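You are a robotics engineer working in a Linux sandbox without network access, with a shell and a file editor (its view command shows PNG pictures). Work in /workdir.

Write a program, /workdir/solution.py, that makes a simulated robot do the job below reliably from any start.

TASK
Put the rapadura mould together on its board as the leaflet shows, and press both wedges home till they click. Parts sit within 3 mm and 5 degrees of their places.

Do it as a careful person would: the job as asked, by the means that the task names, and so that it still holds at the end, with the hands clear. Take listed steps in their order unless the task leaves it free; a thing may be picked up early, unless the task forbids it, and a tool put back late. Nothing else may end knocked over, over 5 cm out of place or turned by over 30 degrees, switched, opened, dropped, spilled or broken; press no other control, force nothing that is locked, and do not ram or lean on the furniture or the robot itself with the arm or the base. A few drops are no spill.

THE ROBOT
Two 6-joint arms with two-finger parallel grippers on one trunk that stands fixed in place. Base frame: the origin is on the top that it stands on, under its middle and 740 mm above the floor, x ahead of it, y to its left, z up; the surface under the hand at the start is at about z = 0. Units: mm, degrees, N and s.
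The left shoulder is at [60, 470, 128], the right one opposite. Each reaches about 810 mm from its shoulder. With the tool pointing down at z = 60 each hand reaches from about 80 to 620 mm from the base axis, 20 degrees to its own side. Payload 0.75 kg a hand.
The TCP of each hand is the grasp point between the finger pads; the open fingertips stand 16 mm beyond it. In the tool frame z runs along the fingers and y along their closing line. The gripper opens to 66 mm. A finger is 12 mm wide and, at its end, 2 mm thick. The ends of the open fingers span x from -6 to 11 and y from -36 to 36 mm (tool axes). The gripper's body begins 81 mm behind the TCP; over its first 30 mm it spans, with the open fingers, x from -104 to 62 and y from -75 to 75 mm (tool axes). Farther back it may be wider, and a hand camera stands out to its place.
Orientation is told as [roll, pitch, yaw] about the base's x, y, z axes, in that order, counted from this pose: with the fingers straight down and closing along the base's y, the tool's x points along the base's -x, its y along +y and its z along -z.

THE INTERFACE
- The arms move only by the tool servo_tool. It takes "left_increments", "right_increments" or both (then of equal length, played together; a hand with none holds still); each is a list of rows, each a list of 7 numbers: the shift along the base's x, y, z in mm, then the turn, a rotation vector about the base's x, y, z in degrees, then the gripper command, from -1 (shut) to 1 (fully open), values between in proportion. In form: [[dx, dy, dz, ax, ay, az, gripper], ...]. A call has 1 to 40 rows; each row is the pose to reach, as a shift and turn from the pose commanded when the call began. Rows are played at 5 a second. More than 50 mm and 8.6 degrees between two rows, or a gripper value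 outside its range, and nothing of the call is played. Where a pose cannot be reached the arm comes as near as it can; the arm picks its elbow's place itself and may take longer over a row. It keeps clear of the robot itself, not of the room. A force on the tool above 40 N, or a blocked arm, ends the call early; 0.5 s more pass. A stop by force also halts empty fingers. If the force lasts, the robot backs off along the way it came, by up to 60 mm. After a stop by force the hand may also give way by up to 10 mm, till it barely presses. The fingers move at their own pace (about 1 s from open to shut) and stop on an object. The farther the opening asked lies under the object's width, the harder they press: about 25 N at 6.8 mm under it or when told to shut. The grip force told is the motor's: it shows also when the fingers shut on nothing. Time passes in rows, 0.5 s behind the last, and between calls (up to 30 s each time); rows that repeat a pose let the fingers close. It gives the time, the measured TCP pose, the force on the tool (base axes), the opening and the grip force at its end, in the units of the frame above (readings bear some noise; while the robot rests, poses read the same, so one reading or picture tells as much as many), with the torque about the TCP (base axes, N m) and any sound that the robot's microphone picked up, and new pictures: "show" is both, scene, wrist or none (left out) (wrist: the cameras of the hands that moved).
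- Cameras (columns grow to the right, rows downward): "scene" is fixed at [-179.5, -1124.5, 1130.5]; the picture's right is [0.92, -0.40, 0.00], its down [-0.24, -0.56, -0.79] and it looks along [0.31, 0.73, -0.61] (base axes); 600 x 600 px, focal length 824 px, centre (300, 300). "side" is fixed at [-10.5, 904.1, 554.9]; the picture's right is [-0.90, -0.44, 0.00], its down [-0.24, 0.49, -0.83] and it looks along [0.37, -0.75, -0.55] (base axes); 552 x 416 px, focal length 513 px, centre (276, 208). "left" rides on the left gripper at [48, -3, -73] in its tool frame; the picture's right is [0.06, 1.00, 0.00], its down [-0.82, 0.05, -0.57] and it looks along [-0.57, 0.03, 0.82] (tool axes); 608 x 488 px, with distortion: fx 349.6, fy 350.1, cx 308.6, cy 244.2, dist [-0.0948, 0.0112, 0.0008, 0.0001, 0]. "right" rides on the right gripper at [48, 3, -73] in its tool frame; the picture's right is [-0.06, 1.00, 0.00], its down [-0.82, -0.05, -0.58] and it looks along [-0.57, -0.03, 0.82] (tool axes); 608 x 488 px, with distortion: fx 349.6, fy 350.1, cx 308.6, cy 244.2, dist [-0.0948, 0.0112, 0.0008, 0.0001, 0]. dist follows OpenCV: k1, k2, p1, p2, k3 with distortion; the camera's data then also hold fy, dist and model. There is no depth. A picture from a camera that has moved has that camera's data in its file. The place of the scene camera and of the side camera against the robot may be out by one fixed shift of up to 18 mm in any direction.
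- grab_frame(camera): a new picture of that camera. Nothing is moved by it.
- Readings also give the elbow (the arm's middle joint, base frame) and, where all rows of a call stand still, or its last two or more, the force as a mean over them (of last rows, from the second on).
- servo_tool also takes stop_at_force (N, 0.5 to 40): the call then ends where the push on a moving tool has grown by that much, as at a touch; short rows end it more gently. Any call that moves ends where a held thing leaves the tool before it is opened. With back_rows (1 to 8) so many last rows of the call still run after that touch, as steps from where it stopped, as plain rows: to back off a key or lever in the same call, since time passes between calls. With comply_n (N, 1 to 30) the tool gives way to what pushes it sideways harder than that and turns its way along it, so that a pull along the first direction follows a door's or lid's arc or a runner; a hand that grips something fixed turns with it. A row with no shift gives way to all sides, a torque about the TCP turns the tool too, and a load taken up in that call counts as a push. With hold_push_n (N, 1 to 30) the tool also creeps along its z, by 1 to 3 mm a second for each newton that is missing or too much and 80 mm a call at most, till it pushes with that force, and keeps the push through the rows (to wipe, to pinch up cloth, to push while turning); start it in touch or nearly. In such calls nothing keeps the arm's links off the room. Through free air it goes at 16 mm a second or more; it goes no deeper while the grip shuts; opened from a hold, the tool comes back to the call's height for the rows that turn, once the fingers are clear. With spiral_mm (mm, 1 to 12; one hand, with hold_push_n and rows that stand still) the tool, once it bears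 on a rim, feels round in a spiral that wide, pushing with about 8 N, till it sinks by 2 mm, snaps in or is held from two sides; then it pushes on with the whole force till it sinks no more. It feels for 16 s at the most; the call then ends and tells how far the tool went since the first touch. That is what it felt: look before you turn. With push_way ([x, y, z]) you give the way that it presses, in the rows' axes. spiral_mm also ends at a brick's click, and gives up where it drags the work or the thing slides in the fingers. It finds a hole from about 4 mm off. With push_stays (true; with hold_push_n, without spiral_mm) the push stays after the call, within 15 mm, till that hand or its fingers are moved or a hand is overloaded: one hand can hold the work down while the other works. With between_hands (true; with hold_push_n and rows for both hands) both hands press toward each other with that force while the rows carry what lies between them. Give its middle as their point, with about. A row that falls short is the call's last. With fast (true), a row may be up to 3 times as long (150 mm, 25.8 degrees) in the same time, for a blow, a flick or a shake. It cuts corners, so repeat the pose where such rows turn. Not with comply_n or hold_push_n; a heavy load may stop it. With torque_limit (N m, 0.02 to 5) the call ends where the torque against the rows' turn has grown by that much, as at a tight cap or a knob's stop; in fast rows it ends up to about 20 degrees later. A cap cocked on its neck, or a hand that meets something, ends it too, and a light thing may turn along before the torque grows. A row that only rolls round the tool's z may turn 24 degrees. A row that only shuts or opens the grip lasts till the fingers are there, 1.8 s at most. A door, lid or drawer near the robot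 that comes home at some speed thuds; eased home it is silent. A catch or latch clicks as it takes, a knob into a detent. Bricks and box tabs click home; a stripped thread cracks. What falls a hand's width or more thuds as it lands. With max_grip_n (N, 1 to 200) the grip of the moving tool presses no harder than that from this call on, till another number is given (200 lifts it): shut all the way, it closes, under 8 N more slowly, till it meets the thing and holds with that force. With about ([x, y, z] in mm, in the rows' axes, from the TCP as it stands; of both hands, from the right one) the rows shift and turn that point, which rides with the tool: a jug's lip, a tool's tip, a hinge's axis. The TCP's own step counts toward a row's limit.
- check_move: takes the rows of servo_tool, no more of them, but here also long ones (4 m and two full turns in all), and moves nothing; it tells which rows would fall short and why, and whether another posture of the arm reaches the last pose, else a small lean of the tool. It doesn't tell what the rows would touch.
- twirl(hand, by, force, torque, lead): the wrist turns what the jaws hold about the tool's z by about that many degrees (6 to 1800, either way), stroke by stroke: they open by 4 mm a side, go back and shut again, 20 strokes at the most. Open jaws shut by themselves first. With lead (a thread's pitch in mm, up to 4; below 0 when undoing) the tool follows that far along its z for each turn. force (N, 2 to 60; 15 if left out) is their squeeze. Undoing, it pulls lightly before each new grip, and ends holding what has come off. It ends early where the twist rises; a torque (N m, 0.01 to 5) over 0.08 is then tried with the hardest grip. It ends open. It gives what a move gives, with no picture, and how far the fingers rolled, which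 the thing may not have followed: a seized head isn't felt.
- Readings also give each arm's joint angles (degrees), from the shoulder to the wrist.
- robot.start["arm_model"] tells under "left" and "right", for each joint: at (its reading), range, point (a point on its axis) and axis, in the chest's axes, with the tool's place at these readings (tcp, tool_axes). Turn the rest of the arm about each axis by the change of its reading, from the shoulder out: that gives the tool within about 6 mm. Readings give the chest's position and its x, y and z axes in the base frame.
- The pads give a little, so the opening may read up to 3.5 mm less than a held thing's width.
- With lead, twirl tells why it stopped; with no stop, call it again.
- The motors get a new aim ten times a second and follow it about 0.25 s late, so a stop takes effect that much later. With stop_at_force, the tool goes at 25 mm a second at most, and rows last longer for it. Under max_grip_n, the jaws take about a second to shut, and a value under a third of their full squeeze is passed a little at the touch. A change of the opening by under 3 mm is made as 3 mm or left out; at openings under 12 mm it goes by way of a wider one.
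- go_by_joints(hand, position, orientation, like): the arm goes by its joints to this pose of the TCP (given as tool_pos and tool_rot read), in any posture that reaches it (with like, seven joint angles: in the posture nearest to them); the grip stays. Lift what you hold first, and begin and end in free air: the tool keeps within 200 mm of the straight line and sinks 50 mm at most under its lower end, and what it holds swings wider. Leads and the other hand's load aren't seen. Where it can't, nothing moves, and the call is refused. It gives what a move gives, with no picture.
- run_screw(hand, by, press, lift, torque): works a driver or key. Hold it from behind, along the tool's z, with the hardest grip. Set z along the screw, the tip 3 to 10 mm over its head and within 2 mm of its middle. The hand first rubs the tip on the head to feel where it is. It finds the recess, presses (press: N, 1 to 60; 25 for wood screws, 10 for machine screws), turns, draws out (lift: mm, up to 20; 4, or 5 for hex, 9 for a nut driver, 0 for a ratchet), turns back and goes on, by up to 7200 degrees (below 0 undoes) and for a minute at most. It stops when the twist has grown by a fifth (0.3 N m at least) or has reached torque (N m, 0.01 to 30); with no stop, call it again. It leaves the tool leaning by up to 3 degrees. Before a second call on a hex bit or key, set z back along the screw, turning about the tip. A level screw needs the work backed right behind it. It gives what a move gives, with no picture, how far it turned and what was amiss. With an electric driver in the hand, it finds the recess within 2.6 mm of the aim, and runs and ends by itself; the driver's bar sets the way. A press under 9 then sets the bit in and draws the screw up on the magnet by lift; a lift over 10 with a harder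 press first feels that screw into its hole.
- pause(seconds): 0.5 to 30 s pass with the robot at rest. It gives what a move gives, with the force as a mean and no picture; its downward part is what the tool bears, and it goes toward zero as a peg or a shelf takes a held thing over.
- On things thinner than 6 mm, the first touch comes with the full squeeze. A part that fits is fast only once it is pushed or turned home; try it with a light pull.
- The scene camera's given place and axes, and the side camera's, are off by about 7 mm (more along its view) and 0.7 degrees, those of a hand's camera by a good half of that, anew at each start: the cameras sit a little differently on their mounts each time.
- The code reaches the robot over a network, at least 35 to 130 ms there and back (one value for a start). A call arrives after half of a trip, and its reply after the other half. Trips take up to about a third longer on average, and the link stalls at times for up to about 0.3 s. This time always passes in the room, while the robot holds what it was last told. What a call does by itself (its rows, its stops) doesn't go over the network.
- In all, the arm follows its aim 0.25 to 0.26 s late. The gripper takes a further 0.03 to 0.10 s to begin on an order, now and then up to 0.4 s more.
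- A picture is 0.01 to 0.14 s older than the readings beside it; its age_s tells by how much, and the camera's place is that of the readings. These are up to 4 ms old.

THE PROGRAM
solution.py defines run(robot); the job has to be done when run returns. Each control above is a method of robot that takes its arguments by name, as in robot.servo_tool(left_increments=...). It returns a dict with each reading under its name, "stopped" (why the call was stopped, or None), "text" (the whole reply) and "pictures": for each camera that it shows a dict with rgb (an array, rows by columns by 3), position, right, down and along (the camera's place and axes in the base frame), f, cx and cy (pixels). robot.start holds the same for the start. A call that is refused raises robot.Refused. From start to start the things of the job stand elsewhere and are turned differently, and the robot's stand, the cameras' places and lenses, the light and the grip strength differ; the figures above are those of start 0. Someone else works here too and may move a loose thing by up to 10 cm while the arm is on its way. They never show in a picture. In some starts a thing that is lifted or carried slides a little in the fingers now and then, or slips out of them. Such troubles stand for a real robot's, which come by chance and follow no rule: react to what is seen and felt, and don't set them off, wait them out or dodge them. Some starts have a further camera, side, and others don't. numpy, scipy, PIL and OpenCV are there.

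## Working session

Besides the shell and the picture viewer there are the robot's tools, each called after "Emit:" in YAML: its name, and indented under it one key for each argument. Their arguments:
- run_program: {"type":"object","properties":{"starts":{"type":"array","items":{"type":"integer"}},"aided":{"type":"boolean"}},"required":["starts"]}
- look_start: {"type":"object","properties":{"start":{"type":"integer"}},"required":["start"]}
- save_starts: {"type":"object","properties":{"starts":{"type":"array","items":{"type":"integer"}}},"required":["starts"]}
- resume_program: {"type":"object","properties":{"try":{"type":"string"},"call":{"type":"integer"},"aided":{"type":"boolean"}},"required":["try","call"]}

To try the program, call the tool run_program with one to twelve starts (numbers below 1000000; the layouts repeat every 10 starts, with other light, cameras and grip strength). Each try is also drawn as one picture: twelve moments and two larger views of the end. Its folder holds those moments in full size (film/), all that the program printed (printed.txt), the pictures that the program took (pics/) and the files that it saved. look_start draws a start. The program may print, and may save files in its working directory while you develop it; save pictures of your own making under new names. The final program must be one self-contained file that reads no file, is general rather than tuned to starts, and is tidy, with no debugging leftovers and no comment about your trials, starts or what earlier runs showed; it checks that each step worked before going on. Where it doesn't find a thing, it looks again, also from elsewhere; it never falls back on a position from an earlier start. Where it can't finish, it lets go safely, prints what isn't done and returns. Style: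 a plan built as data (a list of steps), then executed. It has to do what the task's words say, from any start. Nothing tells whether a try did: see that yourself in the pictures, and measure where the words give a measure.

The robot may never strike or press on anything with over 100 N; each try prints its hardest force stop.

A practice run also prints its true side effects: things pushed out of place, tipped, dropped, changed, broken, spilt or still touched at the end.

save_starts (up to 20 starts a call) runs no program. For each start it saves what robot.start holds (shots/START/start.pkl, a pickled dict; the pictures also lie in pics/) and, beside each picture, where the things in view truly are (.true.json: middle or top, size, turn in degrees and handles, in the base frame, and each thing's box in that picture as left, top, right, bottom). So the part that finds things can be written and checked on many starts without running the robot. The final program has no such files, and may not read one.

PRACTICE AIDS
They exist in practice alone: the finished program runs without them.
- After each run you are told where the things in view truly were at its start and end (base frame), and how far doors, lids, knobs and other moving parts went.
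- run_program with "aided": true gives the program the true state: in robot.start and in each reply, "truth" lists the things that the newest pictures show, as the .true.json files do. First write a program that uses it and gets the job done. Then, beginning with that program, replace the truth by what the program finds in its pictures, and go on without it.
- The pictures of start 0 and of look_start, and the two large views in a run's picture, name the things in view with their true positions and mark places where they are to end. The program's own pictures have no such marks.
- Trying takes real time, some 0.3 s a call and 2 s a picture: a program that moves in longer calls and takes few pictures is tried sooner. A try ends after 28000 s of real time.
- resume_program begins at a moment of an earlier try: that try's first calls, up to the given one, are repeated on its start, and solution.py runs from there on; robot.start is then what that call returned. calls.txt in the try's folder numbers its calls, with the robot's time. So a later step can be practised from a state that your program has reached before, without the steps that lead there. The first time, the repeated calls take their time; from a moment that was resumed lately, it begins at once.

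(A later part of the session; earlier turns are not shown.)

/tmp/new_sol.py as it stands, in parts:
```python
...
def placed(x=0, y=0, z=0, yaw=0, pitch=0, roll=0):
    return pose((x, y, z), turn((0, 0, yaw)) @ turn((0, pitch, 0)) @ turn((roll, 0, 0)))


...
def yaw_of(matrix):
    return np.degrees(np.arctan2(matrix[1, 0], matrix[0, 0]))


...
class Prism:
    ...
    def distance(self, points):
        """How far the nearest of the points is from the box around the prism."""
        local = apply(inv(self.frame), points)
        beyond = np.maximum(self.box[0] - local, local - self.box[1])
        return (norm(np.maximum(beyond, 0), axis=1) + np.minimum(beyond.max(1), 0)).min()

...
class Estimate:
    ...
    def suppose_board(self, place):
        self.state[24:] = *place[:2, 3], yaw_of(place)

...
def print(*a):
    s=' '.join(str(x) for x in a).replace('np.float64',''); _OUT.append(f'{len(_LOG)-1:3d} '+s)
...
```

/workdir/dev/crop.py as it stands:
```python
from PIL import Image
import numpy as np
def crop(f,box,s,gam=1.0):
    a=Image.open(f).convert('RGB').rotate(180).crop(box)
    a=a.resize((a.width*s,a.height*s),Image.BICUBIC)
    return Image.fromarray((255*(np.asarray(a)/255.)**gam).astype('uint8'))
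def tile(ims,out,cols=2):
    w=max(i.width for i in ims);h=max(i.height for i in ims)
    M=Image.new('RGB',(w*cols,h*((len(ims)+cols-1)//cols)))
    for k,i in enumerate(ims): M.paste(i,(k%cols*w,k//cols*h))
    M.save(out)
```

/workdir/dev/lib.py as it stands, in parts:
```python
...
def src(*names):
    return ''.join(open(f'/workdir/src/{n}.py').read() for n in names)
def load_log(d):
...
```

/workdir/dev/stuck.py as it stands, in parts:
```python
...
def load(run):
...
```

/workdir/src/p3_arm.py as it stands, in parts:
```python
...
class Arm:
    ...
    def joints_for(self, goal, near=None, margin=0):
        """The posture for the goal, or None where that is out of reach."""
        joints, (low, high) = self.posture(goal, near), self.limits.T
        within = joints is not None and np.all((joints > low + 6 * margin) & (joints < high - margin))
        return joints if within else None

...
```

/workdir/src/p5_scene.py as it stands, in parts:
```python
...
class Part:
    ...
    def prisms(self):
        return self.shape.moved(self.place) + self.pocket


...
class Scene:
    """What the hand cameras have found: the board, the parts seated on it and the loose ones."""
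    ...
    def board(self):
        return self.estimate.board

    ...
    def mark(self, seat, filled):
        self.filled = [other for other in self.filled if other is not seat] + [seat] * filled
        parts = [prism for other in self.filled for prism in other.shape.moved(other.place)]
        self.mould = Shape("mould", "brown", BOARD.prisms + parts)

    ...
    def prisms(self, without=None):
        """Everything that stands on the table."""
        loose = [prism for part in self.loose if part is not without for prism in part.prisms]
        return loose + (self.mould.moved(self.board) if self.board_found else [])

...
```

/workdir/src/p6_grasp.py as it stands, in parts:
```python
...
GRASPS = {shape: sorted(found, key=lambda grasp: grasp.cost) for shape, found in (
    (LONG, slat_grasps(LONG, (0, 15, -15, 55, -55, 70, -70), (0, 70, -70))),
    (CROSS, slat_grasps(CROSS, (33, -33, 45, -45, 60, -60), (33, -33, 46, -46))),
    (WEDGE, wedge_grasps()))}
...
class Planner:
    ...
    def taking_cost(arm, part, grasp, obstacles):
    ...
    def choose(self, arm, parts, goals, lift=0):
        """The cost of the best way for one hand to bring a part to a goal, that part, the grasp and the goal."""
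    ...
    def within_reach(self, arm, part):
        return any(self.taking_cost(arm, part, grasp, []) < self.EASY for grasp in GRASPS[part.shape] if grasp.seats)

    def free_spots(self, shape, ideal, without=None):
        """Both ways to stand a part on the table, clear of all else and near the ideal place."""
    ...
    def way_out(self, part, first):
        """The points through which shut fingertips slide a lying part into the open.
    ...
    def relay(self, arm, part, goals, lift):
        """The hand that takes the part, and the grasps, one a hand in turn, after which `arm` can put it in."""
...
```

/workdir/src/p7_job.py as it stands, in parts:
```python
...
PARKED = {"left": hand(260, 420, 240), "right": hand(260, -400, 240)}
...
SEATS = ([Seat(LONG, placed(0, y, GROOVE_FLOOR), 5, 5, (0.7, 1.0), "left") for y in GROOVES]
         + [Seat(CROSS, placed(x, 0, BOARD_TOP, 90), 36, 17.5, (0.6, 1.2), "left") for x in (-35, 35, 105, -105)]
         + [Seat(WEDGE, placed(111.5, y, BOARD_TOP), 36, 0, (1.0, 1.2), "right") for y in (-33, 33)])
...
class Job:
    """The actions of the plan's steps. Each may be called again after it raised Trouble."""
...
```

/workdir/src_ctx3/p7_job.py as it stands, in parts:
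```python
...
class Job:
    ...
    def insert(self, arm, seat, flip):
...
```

```bash
cd /workdir && head -c 1500 runs/028_start104/calls.txt; echo; wc runs/028_start104/calls.txt; ls runs/028_start104/pics | head -8;  ls runs/028_start104/pics | tail -4; cat runs/028_start104/pics/$(ls runs/028_start104/pics | grep json | sed -n 20p); cat dev/lib.py | head -60
```

```text
1 4.0 s servo_tool
2 7.3 s servo_tool
3 7.4 s grab_frame
4 9.5 s servo_tool
5 9.6 s grab_frame
6 13.3 s servo_tool
7 13.3 s grab_frame
8 15.9 s servo_tool
9 19.5 s servo_tool
10 19.5 s grab_frame
11 28.4 s servo_tool
12 30.0 s servo_tool
13 30.1 s grab_frame
14 34.3 s servo_tool
15 34.4 s grab_frame
16 38.7 s servo_tool
17 38.8 s grab_frame
18 41.8 s servo_tool
19 41.9 s grab_frame
20 46.8 s servo_tool
21 48.6 s servo_tool
22 48.6 s grab_frame
23 58.9 s servo_tool
24 60.5 s servo_tool
25 61.5 s servo_tool
26 62.4 s servo_tool
27 62.5 s grab_frame
28 64.0 s servo_tool
29 64.0 s grab_frame
30 66.2 s servo_tool
31 67.1 s servo_tool
32 68.1 s servo_tool
33 69.1 s servo_tool
34 70.0 s servo_tool
35 71.2 s servo_tool
36 72.6 s servo_tool
37 74.4 s servo_tool
38 79.2 s servo_tool
39 79.2 s grab_frame
40 80.5 s servo_tool
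41 81.5 s servo_tool
42 81.5 s grab_frame
43 82.6 s servo_tool
44 83.6 s servo_tool
45 84.6 s servo_tool
46 85.5 s servo_tool
47 86.5 s servo_tool
48 88.3 s servo_tool
49 88.3 s grab_frame
50 89.2 s servo_tool
51 90.4 s servo_tool
52 91.9 s servo_tool
53 93.3 s servo_tool
54 97.1 s servo_tool
55 97.2 s grab_frame
56 100.4 s servo_tool
57 101.5 s servo_tool
58 101.5 s grab_frame
59 102.9 s servo_tool
60 103.0 s grab_frame
61 105.0 s servo_tool
62 106.0 s servo_tool
63 107.0 s servo_tool
64 107.9 s servo_tool
65 109.3 s servo_tool
66 110.7 s servo_tool
67 112.5 s servo_tool
68 117.7 s servo_tool
69 117.7 s grab_frame
70 119.1 s servo_tool
71 120.1 s servo_tool
72 121.
  687  2748 15905 runs/028_start104/calls.txt
000_left.json
000_left.png
000_right.json
000_right.png
000_scene.json
000_scene.png
000_side.json
000_side.png
745_right.json
745_right.png
747_right.json
747_right.png
{"position": [328.3, 449.4, 151.4], "right": [-0.0664, 0.9977, 0.0034], "down": [0.8183, 0.0525, 0.5725], "along": [0.571, 0.0408, -0.82], "f": 349.6, "cx": 308.6, "cy": 244.2, "fy": 350.1, "dist": [-0.0948, 0.0112, 0.0008, 0.0001, 0], "model": "radial", "age_s": 0.107}import sys,pickle,json,glob,os,time
import numpy as np
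from PIL import Image
sys.path.insert(0,'/workdir/dev')
from crop import tile
np.set_printoptions(suppress=True,linewidth=220,precision=2)
def src(*names):
    return ''.join(open(f'/workdir/src/{n}.py').read() for n in names)
def load_log(d):
    log=pickle.load(open(d+'/log.pkl','rb'))
    files={c:sorted(glob.glob(f'{d}/pics/*_{c}.png'),key=lambda f:int(f.split('/')[-1].split('_')[0])) for c in ('left','right','scene','side')}
    for k,(name,kw,o) in enumerate(log):
        for cam,p in o['pictures'].items():
            if not files[cam]: continue
            f=files[cam].pop(0); p['file']=f; p['rgb']=np.asarray(Image.open(f).convert('RGB'))
            assert np.allclose(json.load(open(f.replace('.png','.json')))['position'],p['position']),f
    return log
SURVEY=sorted(glob.glob('/workdir/runs/00[67]_start*'),key=lambda d:int(d.split('start')[-1]))
def truth(d):
    k=int(d.split('start')[-1])%10
    out={}
    for f in glob.glob(f'/workdir/shots/{k}/pics/*.true.json')+glob.glob(f'/workdir/shots/{k+10}/pics/*.true.json'):
        for t in json.load(open(f))['things']: out[(t['name'],*t['centre'])]=t
    return list(out.values())

def draw(view,items,scale=1.,gam=.7,text='',mask=True):
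    import cv2
    im=(255*(view.rgb/255.)**gam).astype(np.uint8)
    if mask: im[cv2.morphologyEx(view.clear,cv2.MORPH_GRADIENT,np.ones((2,2),np.uint8))>0]=(255,0,255)
    im=cv2.resize(im,None,fx=scale,fy=scale,interpolation=cv2.INTER_CUBIC)
    for k,(shape,T) in enumerate(items):
        P,_=view.edge_points(shape,T,items[:k]+items[k+1:],gap=5)
        for u in view.project(P@T[:3,:3].T+T[:3,3]): cv2.circle(im,tuple(np.round(((u+.5)*scale-.5)*16).astype(int).tolist()),10,(0,255,255),-1,cv2.LINE_AA,4)
    im=np.ascontiguousarray(im[::-1,::-1]); cv2.putText(im,text,(4,14),0,.45,(255,255,0),1,cv2.LINE_AA)
    return Image.fromarray(im)
```

```bash
cd /workdir && grep -E "TROUBLE|stage|chose|found|relay|fallen|aside|slide" runs/029_start104/out.txt | cut -c1-200; echo; grep -E "TROUBLE|peck" runs/029_start108/out.txt | cut -c1-200 | head -40
```

```text
 15   found wedge [((457.0), (-61.0), (37.0), -107), ((471.0), (-10.0), (37.0), -107)]
 19   found cross slat [((393.0), (-196.0), (18.0), 108), ((273.0), (-156.0), (18.0), 95), ((170.0), (-99.0), (18.0), 109), ((100.0), (-73.0), (18.0), 88)]
 22   found long slat [((374.0), (452.0), (21.0), 2), ((338.0), (542.0), (20.0), 11), ((326.0), (355.0), (21.0), 5)]
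 22   chose [325.8 355.2  20.5] [ -3.    0.   36.2   0.   -0.  180. ] 0.7
 57   chose [373.6 452.   20.5] [ 3.   0.  36.2  0.   0.   0. ] 0.7
 86   chose [337.9 541.7  20.5] [ 3.   0.  36.2  0.   0.   0. ] 0.6
128   chose [ 273.3 -156.3   18. ] [38.2  0.  32.6  0.  15.   0. ] 5.6
168   stage [ 393.3 -196.2   18. ] [290. -80.   0.] 180.0 [-36.    0.   33.7   0.   -0.  180. ] 4.098620616444352
189   chose [291.  -77.6  18. ] [ 31.3   0.   34.   12.6  -0.  179.6] 4.2
227   stage [170.  -99.1  18. ] [290. -80.   0.] 180.0 [-36.    0.   33.7   0.   -0.  180. ] 4.090221490827394
249   chose [290.  -79.1  18. ] [ 31.3   0.   34.   12.6  -0.  179.6] 4.3
289   stage [100.4 -73.1  18. ] [290. -80.   0.] 180.0 [ -38.2   -2.    32.4   23.1   20.  -175.7] 18.774711193379705
312   chose [288.9 -79.2  18. ] [ 31.3   0.   34.   12.6  -0.  179.6] 4.0
353   chose [457.5 -60.9  37. ] [  5.4   0.   57.5  23.5  -0.  178.5] 1.8
381   chose [471.2  -9.7  37. ] [  7.1  -0.   57.4  39.   -0.  175.7] 4.6

 39    peck  0 [ 0.6  0.4  0.5  0.9 -0.1  0.1] [-1.6  1.2  2. ] 0.9
 68    peck  0 [-0.7 -0.6  2.4 -0.3  1.   0. ] [-3.8  2.5  7.5] 4.8
 75    peck  1 [-1.3  0.3  2.3 -0.6  0.9 -0.3] [-6.2  5.4  7.4] 4.5
 78    peck  -1 [-2.4 -0.1  2.2 -0.4  0.7 -0.1] [-4.6  3.3  8.2] 4.0
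 85    peck  2 [ 2.9 -0.   2.6 -0.1 -1.   0.3] [-2.9  5.9  4.2] 5.0
 91    peck  -2 [-2.6 -0.6  2.4 -0.   1.   0. ] [-4.3  5.4  4.2] 4.8
 96    peck  3 [ 3.1  0.1  2.8 -0.4 -0.8  0.1] [-4.8  4.5  6.3] 4.9
100    peck  -3 [-3.9 -0.1  2.5 -0.2  1.1 -0.2] [-4.4  3.2  7.6] 5.1
100 stand long slat 2 in its groove: TROUBLE the long slat does not go into its seat
154    peck  0 [ 1.4  0.5 -0.2 -0.1 -0.1 -0.1] [-5.6  7.5  6.9] 0.0
180    peck  0 [-0.7 -0.1  2.  -0.1  0.8  0.2] [-2.5  2.1 14.1] 4.1
184    peck  1 [-0.6 -0.7  2.2 -0.2  1.   0.2] [-1.2  1.2 14.2] 4.6
187    peck  -1 [-2.1 -0.3  2.  -0.2  0.9  0. ] [-2.1  4.  10.9] 4.1
191    peck  2 [ 0.7 -0.7  0.3 -0.4  0.1  0.1] [0.7 0.  2.4] 0.6
225    peck  0 [-0.6 -0.5 14.7 -0.3 -0.1 -0.1] [-1.6 -0.2  5.8] 14.9
257    peck  0 [-0.1  0.2 11.5  0.4  0.8 -0. ] [ 0.1 -0.7  1.8] 12.7
302    peck  0 [ 0.6 -1.5 10.3 -0.9 -0.4  0.1] [-1.   5.3  0.2] 11.1
381    peck  0 [-0.8  0.5  8.1  1.   1.2 -0. ] [-1.6  0.6  2. ] 10.2
```

```bash
cd /workdir && cat dev/stuck.py | head -50; awk '$3=="s"{print}' runs/028_start104/calls.txt | awk 'NR>1{d=$2-p; if(d>14) print $1, $2, d, $4} {p=$2}' | head -80; cat runs/028_start104/printed.txt
```

```text
from lib import *
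import types
S=types.ModuleType('S'); sys.modules['S']=S
exec(compile(src('p1_geometry','p2_shapes','p2_vision','p3_arm','p4_estimate','p5_scene','p5b_fallen','p6_grasp','p7_job'),'sol','exec'),S.__dict__)
def load(run):
    D=pickle.load(open(f'/workdir/dev/stuck_{run}.pkl','rb'))
    S.Scene.find_mount=lambda *a:None
    job=S.Job(types.SimpleNamespace(start=D['start'])); sc=job.scene
    sc.estimate.state=D['state']; sc.board_found=True
    for s,a in sc.arms.items(): a.joints=D['joints'][s]
    for i in D['filled']: sc.mark(S.SEATS[i],True)
    sh={s.name:s for s in (S.LONG,S.CROSS,S.WEDGE)}
    sc.pockets=[S.POCKET.moved(f)[0] for f in D['pockets']]
    part=S.Part(sh[D['name']],D['part']); sc.loose=[part]+[S.Part(sh[n],p) for n,p in D['loose']]
    return job,part
if __name__=='__main__':
    job,part=load(sys.argv[1]); sc=job.scene; print(part.middle,part.place[:3,:3],[p.frame[:3,3] for p in sc.pockets])
    groups={'things':sc.prisms(part),'pockets':sc.pockets,'leaflet':S.LEAFLET.moved(sc.board)}
    for g in S.GRASPS[part.shape]:
        T=part.place@g.open_pose
        if T[2,2]>-0.6: continue
        if abs(g.roll): continue
        f=S.apply(T,S.finger_points(g.opening)); b=S.apply(T,S.BODY_POINTS)
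        print(T[:3,3].round(),T[:3,2].round(1),'cam',T[:3,0].round(1),g.width,[a.can_use(T,45) for a in sc.arms.values()],'table',f[:,2].min().round(1),b[:,2].min().round(),{k:(round(min(p.distance(f) for p in v),1),round(min(p.distance(b) for p in v))) for k,v in groups.items()})
255 469.4 15.9 servo_tool
259 488.5 16.2 servo_tool
287 582.0 16.6 servo_tool
313 671.1 15.6 servo_tool
368 834.0 14.6 servo_tool
373 858.5 18 servo_tool
401 946.1 16.2 servo_tool
426 1032.9 15.7 servo_tool
602 1568.8 14.7 servo_tool
lay cross slat 2 into its notches: the cross slat has slipped out of the fingers
lay cross slat 2 into its notches: the cross slat has slipped out of the fingers
lay cross slat 2 into its notches: no cross slat can be taken
lay cross slat 2 into its notches: no cross slat can be taken
lay cross slat 2 into its notches: no cross slat can be taken
lay cross slat 2 into its notches: no cross slat can be taken
Not done: lay cross slat 2 into its notches; lay cross slat 3 into its notches; lay cross slat 4 into its notches; press wedge 1 home; press wedge 2 home; clear the hands
```

```bash
cd /workdir/dev && cat > s104.py <<'EOF'
from lib import *
import types
S=types.ModuleType('S'); sys.modules['S']=S
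exec(compile(src('p1_geometry','p2_shapes','p2_vision','p3_arm','p4_estimate','p5_scene','p5b_fallen','p6_grasp','p7_job'),'sol','exec'),S.__dict__)
log=load_log('/workdir/runs/029_start104')
def make(lying=True,roll=90):
    S.Scene.find_mount=lambda *a:None
    job=S.Job(types.SimpleNamespace(start=log[0][2])); sc=job.scene
    sc.estimate.suppose_board(S.placed(320,150,0,-90)); sc.board_found=True
    for s,a in sc.arms.items(): a.joints=a.joints_for(S.PARKED[s])
    for i in range(4): sc.mark(S.SEATS[i],True)
    sc.loose=[S.Part(S.WEDGE,S.placed(471,-8,6,-108)@S.placed(-10.6)),S.Part(S.WEDGE,S.placed(454,-59,6,-108)@S.placed(-10.6)),
              S.Part(S.CROSS,S.placed(98,-71,0,88)),S.Part(S.CROSS,S.placed(168,-96,0,109))]
    if lying: sc.loose.append(S.Part(S.CROSS,S.placed(290,-57,6,-4,0,roll)@S.placed(0,0,-18)))
    return job
if __name__=='__main__':
  for lying,roll in ((False,0),(True,90),(True,-90)):
    job=make(lying,roll); sc=job.scene; P=job.planner; seat=S.SEATS[4]; goals=[sc.board@p for p in seat.places]
    parts=sc.parts(S.CROSS); print('--- lying',lying,roll)
    c=P.choose(job.left,parts,goals,seat.release); print('left',c[0])
    for part in parts:
        spots=P.free_spots(S.CROSS,S.WITHIN_BOTH_REACHES,part)
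        c=P.choose(job.right,[part],spots); print(' part',part.middle,'spot',spots[0][:3,3],S.yaw_of(spots[0]),'cost',c[0],'reach',P.within_reach(job.left,S.Part(S.CROSS,spots[0])))
        t=time.time(); h,g=P.relay(job.left,part,goals,seat.release); print('   relay',h and h.side,len(g),round(time.time()-t,1))
        obstacles=sc.obstacles(without=part)
        print('   aside',min(P.taking_cost(a,part,g,obstacles) for a in sc.arms.values() for g in S.GRASPS[S.CROSS]))
EOF
python3 s104.py
```

```text
--- lying False 0
left 17.46703086718345
 part [ 98. -71.  18.] spot [290. -80.   0.] 0.0 cost 20.684237746990053 reach True
   relay None 0 2.3
   aside 19.66111111111111
 part [168. -96.  18.] spot [290. -80.   0.] 0.0 cost 4.091676323018511 reach True
   relay None 0 2.8
   aside 3.3
--- lying True 90
left 17.46703086718345
 part [ 98. -71.  18.] spot [ 305. -125.    0.] 0.0 cost 20.616835797034902 reach False
   relay None 0 2.5
   aside 19.66111111111111
 part [168. -96.  18.] spot [ 290. -125.    0.] 0.0 cost 4.044546145252611 reach False
   relay None 0 2.8
   aside 3.3
 part [290. -57.   6.] spot [290. -80.   0.] 0.0 cost 80 reach True
   relay None 0 1.1
   aside inf
--- lying True -90
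left 17.46703086718345
 part [ 98. -71.  18.] spot [ 305. -125.    0.] 0.0 cost 20.616835797034902 reach False
   relay None 0 2.4
   aside 19.66111111111111
 part [168. -96.  18.] spot [ 290. -125.    0.] 0.0 cost 4.044546145252611 reach False
   relay None 0 2.7
   aside 3.3
 part [290. -57.   6.] spot [290. -80.   0.] 0.0 cost 80 reach True
   relay None 0 1.0
   aside inf
```

```bash
cd /workdir && python3 - <<'EOF'
import json,glob
fs=sorted(glob.glob('runs/028_start104/pics/*.json'),key=lambda f:int(f.split('/')[-1].split('_')[0]))
for f in fs:
    n=int(f.split('/')[-1].split('_')[0])
    if 170<n<400:
        d=json.load(open(f)); p=d['position']; a=d['along']; t=-p[2]/a[2]
        print(f.split('/')[-1][:-5],[round(x) for x in p],'looks at',round(p[0]+t*a[0]),round(p[1]+t*a[1]))
EOF
```

```text
175_left [322, 289, 208] looks at 330 13
181_right [394, -185, 152] looks at 411 -287
196_left [321, 288, 207] looks at 328 17
198_left [322, 216, 206] looks at 328 -56
201_left [256, 206, 226] looks at 433 -34
203_left [393, 213, 241] looks at 219 -54
205_left [318, -7, 244] looks at 313 311
209_right [392, -41, 282] looks at 288 -363
211_right [231, -194, 284] looks at 592 -225
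213_right [388, -355, 281] looks at 411 21
216_right [277, -307, 284] looks at 564 -57
218_right [283, -86, 283] looks at 502 -364
221_right [324, -249, 363] looks at 343 -112
223_right [199, -194, 361] looks at 213 -28
226_right [393, -186, 152] looks at 412 -288
235_right [278, -77, 225] looks at 426 -94
252_left [202, -82, 143] looks at 336 -78
270_left [316, 290, 201] looks at 320 37
272_left [318, 216, 204] looks at 324 -53
274_left [256, 207, 228] looks at 438 -41
276_left [394, 216, 240] looks at 219 -48
278_left [317, -8, 244] looks at 312 311
282_right [448, -83, 283] looks at 224 -215
285_left [290, 84, 285] looks at 299 -290
288_right [282, -237, 282] looks at 307 141
292_left [400, 34, 285] looks at 104 -167
295_right [170, -191, 286] looks at 448 48
298_right [324, -246, 360] looks at 342 -113
300_right [197, -199, 358] looks at 213 -33
302_right [181, -66, 119] looks at 189 16
312_left [328, 88, 285] looks at 340 -288
315_right [176, -70, 283] looks at 525 -101
317_right [327, -230, 284] looks at 349 152
322_left [443, 42, 286] looks at 162 -70
326_right [215, -182, 288] looks at 494 62
329_right [326, -249, 359] looks at 340 -116
331_right [196, -198, 360] looks at 214 -29
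333_right [182, -65, 121] looks at 189 18
341_left [328, 90, 284] looks at 337 -290
344_right [172, -71, 284] looks at 521 -102
346_right [327, -232, 285] looks at 353 153
351_left [441, 41, 285] looks at 160 -73
355_right [215, -185, 284] looks at 491 53
357_right [326, -247, 360] looks at 341 -112
359_right [195, -199, 359] looks at 210 -32
362_right [188, -64, 121] looks at 195 19
369_left [330, 93, 286] looks at 338 -291
372_right [170, -71, 284] looks at 521 -102
374_right [328, -233, 286] looks at 353 155
379_left [444, 39, 283] looks at 164 -74
383_right [216, -184, 286] looks at 490 54
385_right [326, -247, 358] looks at 344 -113
387_right [194, -196, 361] looks at 210 -25
395_left [315, 291, 204] looks at 321 21
397_left [319, 219, 208] looks at 326 -56
399_left [256, 208, 229] looks at 440 -43
```

```bash
cd /workdir && python3 - <<'EOF'
from PIL import Image,ImageDraw
import sys
names=['282_right','285_left','288_right','298_right','300_right','302_right','315_right','333_right','362_right']
W,H=480,385
im=Image.new('RGB',(3*W,3*H))
for k,n in enumerate(names):
    p=Image.open(f'runs/028_start104/pics/{n}.png').convert('RGB').rotate(180).resize((W,H)); ImageDraw.Draw(p).text((4,4),n,fill=(255,255,0)); im.paste(p,(k%3*W,k//3*H))
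im.save('v/m.png')
EOF
```

```text
(no output)
```

View /workdir/v/m.png

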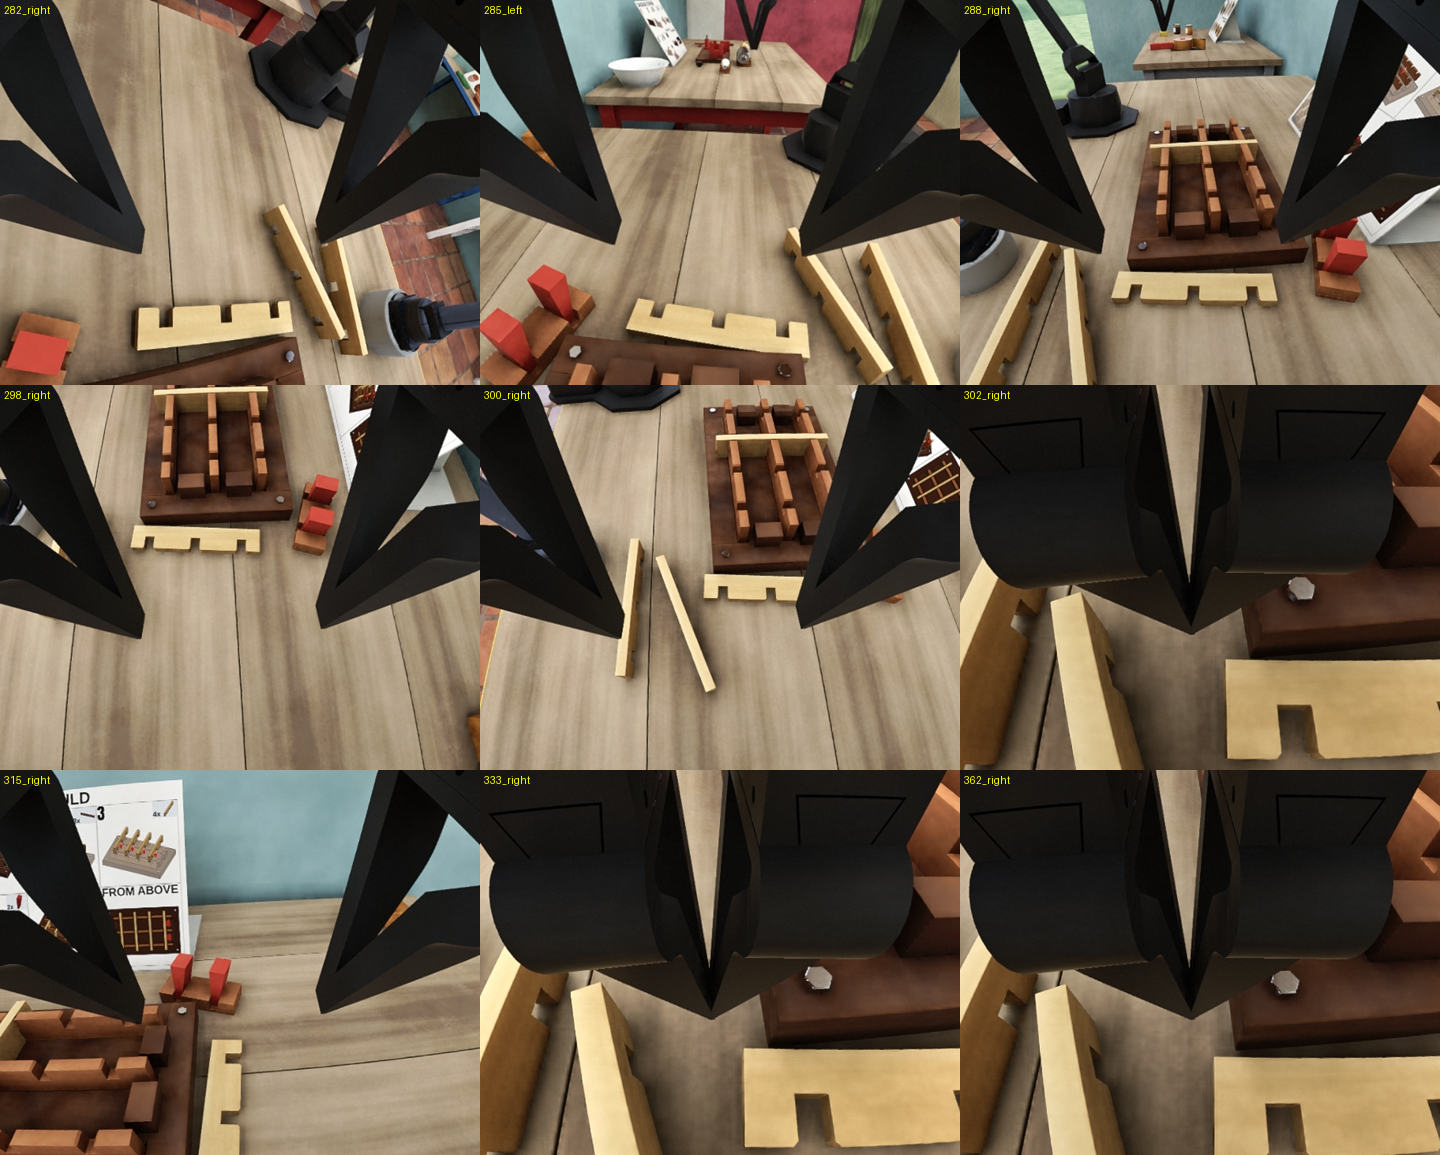

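```bash
cd /workdir && grep -A8 -H "  slide" runs/02[0-9]_*/out.txt | grep -E "slide|fallen|relay|aside|chose|TROUBLE|^runs.* \[" | cut -c1-220 | head -70; cd dev; cat > /tmp/a.py <<'EOF'
import sys; sys.path.insert(0,'/workdir/dev')
from s104 import *
job=make(True,90); part=job.scene.loose[-1]
print(part.place.round(2))
pts=job.planner.way_out(part,job.left); print(np.array(pts))
print([round(part.prisms[0].distance([p]),1) for p in np.linspace(pts[0],pts[-1],6)])
EOF
python3 /tmp/a.py
```

```text
runs/024_start0/out.txt:604   slide [336.8 -58.9  15.2] [-17.5 -30.3   0. ]
runs/024_start0/out.txt-627      fallen? 0.87 273 [333.  -59.7   4.5] up [-0.98, -0.0, 0.2]
runs/024_start0/out.txt-627   found wedge [((333.0), (-60.0), (5.0), 149)]
runs/024_start0/out.txt:627   slide [334.8 -60.8  15. ] [-17.5 -30.3   0. ]
runs/024_start0/out.txt-649      fallen? 0.8 275 [331.2 -62.1   4.3] up [-0.98, -0.0, 0.2]
runs/024_start0/out.txt-649   found wedge [((331.0), (-62.0), (4.0), 154)]
runs/024_start0/out.txt-649   relay right [331.2 -62.1   4.3] [([-4.0, 0.0, 45.0], [0.9, 0.0, 0.4]), ([17.0, 0.0, 5.0], [-0.6, 0.0, 0.8]), ([7.0, -0.0, 57.0], [-0.4, 0.0, -0.9])]
runs/024_start0/out.txt-655      confirm 0.92 48 [ 0.2  0.3 -0.1 -0.3 -0.8  0.1]
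runs/024_start0/out.txt-655    take 45 [-1.2  0.3 -1.   0.4  1.1  0.2]
runs/024_start0/out.txt-661    gripped 28.8 [-1.1 -0.1  0.1]
runs/024_start0/out.txt-663    !! stopped in row 1 (right hand): the held thing left the tool; the commanded pose is now the measured one None 0.0 [322.6 -55.7  49.1]
runs/024_start0/out.txt-663 press wedge 2 home: TROUBLE the wedge has slipped out of the fingers
runs/024_start0/out.txt:696   slide [331.9 -55.3  14.9] [-17.5 -30.3   0. ]
runs/024_start0/out.txt-718      fallen? 0.85 275 [326.9 -59.1   4.3] up [-0.98, -0.01, 0.2]
runs/024_start0/out.txt-718   found wedge [((327.0), (-59.0), (4.0), 156)]
runs/024_start0/out.txt-718   relay left [326.9 -59.1   4.3] [([-8.0, -0.0, 16.0], [0.9, 0.0, -0.4]), ([7.0, -0.0, 57.0], [-0.4, 0.0, -0.9])]
runs/024_start0/out.txt-724      confirm 0.91 51 [ 0.5  0.1  0.3 -0.  -0.3  0.5]
runs/024_start0/out.txt-724    take 45 [ 0.1  0.9 -1.2 -0.2  0.3  0.2]
runs/024_start0/out.txt-729    gripped 29.1 [-0.5 -0.2  0.2]
runs/024_start0/out.txt-739      confirm 0.91 70 [-1.6 -0.9 -0.8  0.3  0.4  0.1]
runs/024_start0/out.txt-739    take 45 [-2.7  2.9 -2.1  0.2  0.2  0.4]
runs/024_start1/out.txt:411   slide [ 450.1 -160.1   26.8] [-35.   0.   0.]
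runs/024_start1/out.txt-432      fallen? 0.73 753 [ 448.  -159.4   15.5] up [-0.0, -0.8, 0.6]
runs/024_start1/out.txt-432   found cross slat [((448.0), (-159.0), (15.0), -90)]
runs/024_start1/out.txt:432   slide [ 451.6 -159.4   25.7] [-35.   0.   0.]
runs/024_start1/out.txt-450      fallen? 0.84 742 [ 448.2 -159.    15. ] up [0.0, 0.79, 0.61]
runs/024_start1/out.txt-450   found cross slat [((448.0), (-159.0), (15.0), 90)]
runs/024_start1/out.txt:450   slide [ 451.7 -159.    25.3] [-35.   0.   0.]
runs/024_start1/out.txt-470      fallen? 0.76 739 [ 448.4 -158.7   15.4] up [0.0, 0.8, 0.6]
runs/024_start1/out.txt-470   found cross slat [((448.0), (-159.0), (15.0), 91)]
runs/024_start1/out.txt-470 lay cross slat 4 into its notches: TROUBLE no cross slat can be taken
runs/024_start1/out.txt-481      in seat 0.95 165 [ 0.2 -0.5  0.  -0.4  0.2  0. ]
runs/024_start1/out.txt-483      in seat 0.94 169 [-0.6 -0.1  0.2 -0.5  0.4 -0. ]
runs/024_start1/out.txt-485      in seat 0.93 179 [-0.7  0.4  0.1 -0.4  0.4 -0. ]
runs/024_start1/out.txt-487      in seat 0.25 140 [ 1.3 -0.4 -2.7 -1.4 -0.6  0.3]
runs/024_start1/out.txt:505   slide [ 451.6 -158.4   25.6] [-35.   0.   0.]
runs/024_start1/out.txt-523      fallen? 0.76 746 [ 448.1 -158.4   15.4] up [-0.0, -0.81, 0.59]
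runs/024_start1/out.txt-523   found cross slat [((448.0), (-158.0), (15.0), -89)]
runs/024_start1/out.txt:523   slide [ 451.8 -158.3   25.6] [-35.   0.   0.]
runs/024_start1/out.txt-543      fallen? 0.73 803 [ 446.4 -157.8    6. ] up [0.0, 1.0, 0.0]
runs/024_start1/out.txt-543   found cross slat [((446.0), (-158.0), (6.0), 95)]
runs/024_start1/out.txt-543   relay right [ 446.4 -157.8    6. ] [([-36.0, 14.0, 18.0], [0.0, -1.0, -0.0]), ([36.0, 0.0, 34.0], [0.0, 0.0, -1.0])]
runs/024_start1/out.txt-547      confirm 0.92 149 [ 1.3 -0.5  0.4  0.1 -0.  -0.2]
runs/024_start1/out.txt-547    take 45 [-0.1 -0.  -1.1 -0.3  0.1 -0.2]
runs/024_start1/out.txt-550    gripped 34.8 [0.  0.  0.6]
runs/024_start1/out.txt-558      confirm 0.66 88 [ 1.4 -1.6 -2.3  0.7  1.  -1.7]
runs/024_start1/out.txt-558    take 45 [-3.3  1.2 -2.2 -1.1 -2.8 -0.9]
runs/024_start3/out.txt:567   slide [450.7 -53.2  30.1] [-26.8 -22.5   0. ]
runs/024_start3/out.txt-586      fallen? 0.89 254 [391.8 -87.4  14.7] up [-0.0, 1.0, -0.0]
runs/024_start3/out.txt-586   found wedge [((392.0), (-87.0), (15.0), -107)]
runs/024_start3/out.txt-586   relay right [391.8 -87.4  14.7] [([10.0, 9.0, 51.0], [-0.0, -1.0, -0.0]), ([5.0, -8.0, 9.0], [0.0, 1.0, 0.3]), ([5.0, 0.0, 57.0], [-0.3, 0.0, -1.0])]
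runs/024_start3/out.txt-592      confirm 0.89 101 [ 0.2 -0.3  0.4 -0.5  0.1 -0.1]
runs/024_start3/out.txt-592    take 45 [-1.  -1.5 -2.8  0.3  0.3  0.2]
runs/024_start3/out.txt-598    gripped 18.5 [ 1.1 -2.7 -1.6]
runs/024_start3/out.txt-603       still 0.63 slid 0.76 [ 1.4 -3.8  0.4 -4.1 -1.  -0.2]
runs/024_start3/out.txt-607      confirm 0.93 86 [ 5.7  4.2  0.4  3.5 -1.8 -3.1]
runs/024_start4/out.txt:491   slide [418.  -13.9  51.3] [-32.5 -56.3   0. ]
runs/024_start4/out.txt-508      fallen? 0.84 220 [418.5 -37.7  28.4] up [0.16, -0.88, 0.44]
runs/024_start4/out.txt-508      fallen? 0.73 281 [472.3  -6.7  36.6] up [-0.01, 0.0, 1.0]
runs/024_start4/out.txt-508   found wedge [((419.0), (-38.0), (28.0), -89), ((472.0), (-6.0), (37.0), -108)]
runs/024_start4/out.txt-508   chose [472.4  -6.5  37. ] [  7.1  -0.   57.4  39.   -0.  175.7] 4.6
runs/024_start4/out.txt-512    take 45 [-1.4  0.2 -1.9  0.3  0.5 -0.4]
runs/024_start4/out.txt-515    gripped 28.8 [0.1 0.  0.6]
runs/024_start4/out.txt-521    line up 0.57 [ 2.   0.2 42.4  0.1 -0.1  0.2]
runs/024_start4/out.txt-523    hover 1 0.61 [-0.3  0.5  4.9  0.3  0.5 -0.2] [2.1 1.1 2.6]
runs/024_start4/out.txt:533   slide [411.7 -35.6  41.6] [-49.8 -41.8   0. ]
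runs/024_start4/out.txt-551      fallen? 0.81 261 [415.7 -53.3  18.5] up [-0.79, -0.07, 0.61]
runs/024_start4/out.txt-551   found wedge [((416.0), (-53.0), (19.0), -16)]
runs/024_start4/out.txt-551   relay right [415.7 -53.3  18.5] [([0.0, 0.0, 58.0], [0.8, 0.0, -0.6]), ([19.0, 0.0, 10.0], [-1.0, 0.0, 0.1]), ([11.0, 0.0, 56.0], [-0.3, 0.0, -1.0])]
runs/024_start4/out.txt-554      confirm 0.9 78 [ 2.1  0.2 -0.3 -0.3 -0.3  0.4]
[[  1.     0.    -0.07 291.26]
 [ -0.07   0.    -1.   -39.04]
 [  0.     1.     0.     6.  ]
 [  0.     0.     0.     1.  ]]
[[190.39 -20.75   4.  ]
 [218.58 -31.01   4.  ]]
[np.float64(15.0), np.float64(10.4), np.float64(7.9), np.float64(6.3), np.float64(4.6), np.float64(2.9)]
```

```bash
cd /workdir && sed -n '/stand long slat 2/,/TROUBLE/p' runs/029_start108/out.txt | cut -c1-150 | head -50; python3 dev/pecks.py 027; cat dev/pecks.py
```

```text
 45 stand long slat 2 in its groove
 45   chose [337.6 438.6  20.5] [ 3.   0.  36.2  0.   0.   0. ] 1.2
 51    take 45 [ 5.3 -0.4  0.4 -0.   0.2 -0.3]
 54    take 32 [-0.2 -0.6  1.   0.1 -0.1 -0.2]
 58    gripped 11.6 [ 0.1 -0.8  0.2]
 65    line up 0.89 [ 0.5  0.6 11.9  0.1 -0.2  0. ]
 66    hover 0 0.68 [ 0.7  0.2  9.4  0.4 -0.3  0.1] [ 2.4 -2.8  0.4]
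 68    peck  0 [-0.7 -0.6  2.4 -0.3  1.   0. ] [-3.8  2.5  7.5] 4.8
 69    hover 1 1.8 [ 0.8  1.4  8.7  0.4 -0.2 -0.2] [ 5.5 -5.2 -2.1]
 70    hover 1 1.82 [ 0.8  1.5  8.9  0.4 -0.2 -0.2] [ 3.7 -4.2 -2.8]
 71    hover 1 1.73 [ 0.9  1.4  9.1  0.5 -0.3 -0.2] [ 3.7 -3.2 -1.6]
 72    hover 1 1.45 [ 0.8  1.1  9.2  0.4 -0.3 -0.1] [ 0.2 -0.2 -1.9]
 73    hover 1 1.32 [ 0.9  1.1  9.2  0.4 -0.3 -0.1] [ 1.5 -2.4 -0.7]
 75    peck  1 [-1.3  0.3  2.3 -0.6  0.9 -0.3] [-6.2  5.4  7.4] 4.5
 76    hover -1 0.89 [-0.9  0.7  9.1  0.2 -0.2 -0.1] [ 4.9 -6.3 -1.5]
 78    peck  -1 [-2.4 -0.1  2.2 -0.4  0.7 -0.1] [-4.6  3.3  8.2] 4.0
 79    hover 2 2.62 [ 2.3  2.6 10.8  0.5 -0.5 -0.3] [ 1.8 -1.9 -3.6]
 80    hover 2 1.45 [ 2.4  1.3  9.6  0.5 -0.6 -0.3] [ 3.4 -2.7 -0.1]
 81    hover 2 1.61 [ 1.9  0.9  9.3  0.5 -0.4 -0.3] [-4.   5.4 -2.2]
 82    hover 2 1.57 [ 2.   1.   9.4  0.5 -0.4 -0.3] [-4.4  4.6 -1. ]
 83    hover 2 0.72 [ 3.3  0.8  9.9  0.5 -0.5  0.1] [-1.8  3.3 -2.6]
 85    peck  2 [ 2.9 -0.   2.6 -0.1 -1.   0.3] [-2.9  5.9  4.2] 5.0
 86    hover -2 1.8 [-1.9  1.2 12.5  0.8 -0.7  0. ] [ 4.5 -5.1 -3.4]
 87    hover -2 2.07 [-1.6 -0.4 11.8  0.4 -0.6  0.1] [-2.4  2.8  0.1]
 88    hover -2 1.7 [-1.8  0.3 11.8  0.6 -0.6 -0.1] [-1.9  2.5 -0.8]
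 89    hover -2 0.84 [-1.3  0.2 10.4  0.5 -0.5 -0.1] [-3.7  5.  -0.6]
 91    peck  -2 [-2.6 -0.6  2.4 -0.   1.   0. ] [-4.3  5.4  4.2] 4.8
 92    hover 3 1.47 [ 3.7  1.6 11.9  0.5 -0.5 -0.3] [ 2.4 -1.3 -3.7]
 93    hover 3 2.14 [ 3.3 -0.7  9.5  0.5 -0.3 -0.3] [ 1.1 -0.9  2. ]
 94    hover 3 0.65 [ 4.3  1.1 10.7  0.5 -0.6 -0.1] [-4.3  4.1 -1.8]
 96    peck  3 [ 3.1  0.1  2.8 -0.4 -0.8  0.1] [-4.8  4.5  6.3] 4.9
 97    hover -3 1.1 [-1.9  1.   9.7  0.3 -0.3 -0.3] [ 3.8 -5.1 -3.3]
 98    hover -3 0.84 [-2.1  0.8  9.7  0.3 -0.3 -0.3] [ 5.1 -5.6 -1.8]
100    peck  -3 [-3.9 -0.1  2.5 -0.2  1.1 -0.2] [-4.4  3.2  7.6] 5.1
100 stand long slat 2 in its groove: TROUBLE the long slat does not go into its seat
121 stand long slat 2 in its groove
132      fallen? 0.81 929 [328.4 421.1  20.8] up [-0.0, -0.0, 1.0]
134   found long slat [((328.0), (421.0), (20.0), 0), ((339.0), (479.0), (21.0), 3)]
134   chose [328.3 421.1  20.5] [ 3.   0.  36.2  0.   0.   0. ] 0.7
137    take 45 [ 1.5 -0.1  0.6 -0.  -0.2 -0.4]
140    gripped 11.6 [-0.3  0.8 -0.2]
147    line up 0.98 [ 0.5 -0.3 12.3 -0.4  0.   0.1]
148    hover 0 2.09 [ 1.5  1.7 10.4  0.5 -0.8  0.4] [ 4.9 -7.1 -1.4]
149    hover 0 1.16 [ 1.2  1.6 10.1  0.6 -0.7  0.1] [-2.7  2.1 -0.2]
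150    hover 0 1.19 [ 1.2  1.6 10.   0.6 -0.7 -0.1] [-2.5  0.9  0.6]
151    hover 0 1.67 [-0.6  0.5  7.5  0.1 -0.1  0.2] [-3.9  4.6 -1.2]
152    hover 0 2.14 [ 1.7  1.1  7.6  0.3 -0.7 -0.2] [ 1.4 -1.9 -4.1]
154    peck  0 [ 1.4  0.5 -0.2 -0.1 -0.1 -0.1] [-5.6  7.5  6.9] 0.0
160      in seat 0.8 344 [1.  0.2 0.4 0.1 0.2 0.1]
160 stand long slat 3 in its groove
027 [(('lay cross', 1), 38), (('lay cross', 2), 2), (('stand long', 1), 25), (('stand long', 2), 2), (('stand long', 3), 3)]
import glob,sys,re,collections
for pat in sys.argv[1:]:
    C=collections.Counter()
    for f in glob.glob(f'/workdir/runs/{pat}_start*/out.txt'):
        kind=None;n=0
        for l in open(f):
            m=re.match(r'\s*\d+ (stand long|lay cross|press wedge|recover|clear)',l)
            if m:
                if n: C[kind,n]+=1
                kind=m.group(1);n=0
            if ' peck ' in l: n+=1
    print(pat,sorted(C.items()))
```

```bash
cd /workdir && python3 - <<'EOF'
import json,glob
fs=sorted(glob.glob('runs/028_start102/pics/*.json'),key=lambda f:int(f.split('/')[-1].split('_')[0]))
for f in fs:
    n=int(f.split('/')[-1].split('_')[0])
    if 335<n<470:
        d=json.load(open(f)); p=d['position']; a=d['along']; t=-p[2]/a[2]
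        print(f.split('/')[-1][:-5],p,end=' | ')
EOF
```

```text
339_right [276.3, -77.2, 222.5] | 351_left [205.1, -79.7, 145.2] | 356_left [175.7, -80.3, 135.4] | 364_left [231.6, 47.1, 220.2] | 366_right [318.5, -186.5, 248.9] | 370_left [232.4, 46.9, 173.7] | 371_right [319.0, -185.5, 249.9] | 375_left [233.2, 46.3, 146.7] | 376_right [318.9, -184.7, 249.9] | 381_left [232.2, 45.9, 146.8] | 382_right [319.1, -184.4, 249.8] | 386_left [233.8, 46.6, 146.6] | 387_right [319.2, -184.2, 249.6] | 391_left [230.8, 44.7, 146.9] | 392_right [319.8, -184.1, 249.4] | 396_left [232.9, 45.2, 146.3] | 397_right [319.9, -184.1, 249.2] | 402_left [228.3, 46.0, 146.7] | 403_right [319.9, -184.0, 249.0] | 409_left [233.7, 45.1, 145.8] | 410_right [319.8, -183.8, 248.7] | 419_left [236.0, 416.0, 211.5] | 431_left [319.6, 290.9, 209.2] | 433_left [317.5, 217.1, 207.1] | 435_left [321.2, 148.9, 210.4] | 437_left [255.6, 140.4, 227.3] | 439_left [390.0, 148.2, 243.7] | 442_right [320.7, -78.1, 247.3] | 446_left [487.8, 421.3, 287.9] | 448_left [327.4, 575.7, 283.6] | 450_left [168.3, 417.9, 282.6] | 452_left [329.9, 262.7, 283.0] | 454_left [440.7, 532.8, 284.3] | 458_right [328.5, -247.2, 359.9] | 462_left [342.1, 419.2, 151.3] | 469_left [309.0, 48.6, 230.3] | 
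```

```bash
cd /workdir && python3 - <<'EOF'
from PIL import Image,ImageDraw
names=['356_left','370_left','375_left','371_right','376_right','410_right']
W,H=608,488
im=Image.new('RGB',(3*W,2*H))
for k,n in enumerate(names):
    p=Image.open(f'runs/028_start102/pics/{n}.png').convert('RGB').rotate(180).resize((W,H)); ImageDraw.Draw(p).text((4,4),n,fill=(255,255,0)); im.paste(p,(k%3*W,k//3*H))
im.save('v/m.png')
EOF
```

```text
(no output)
```

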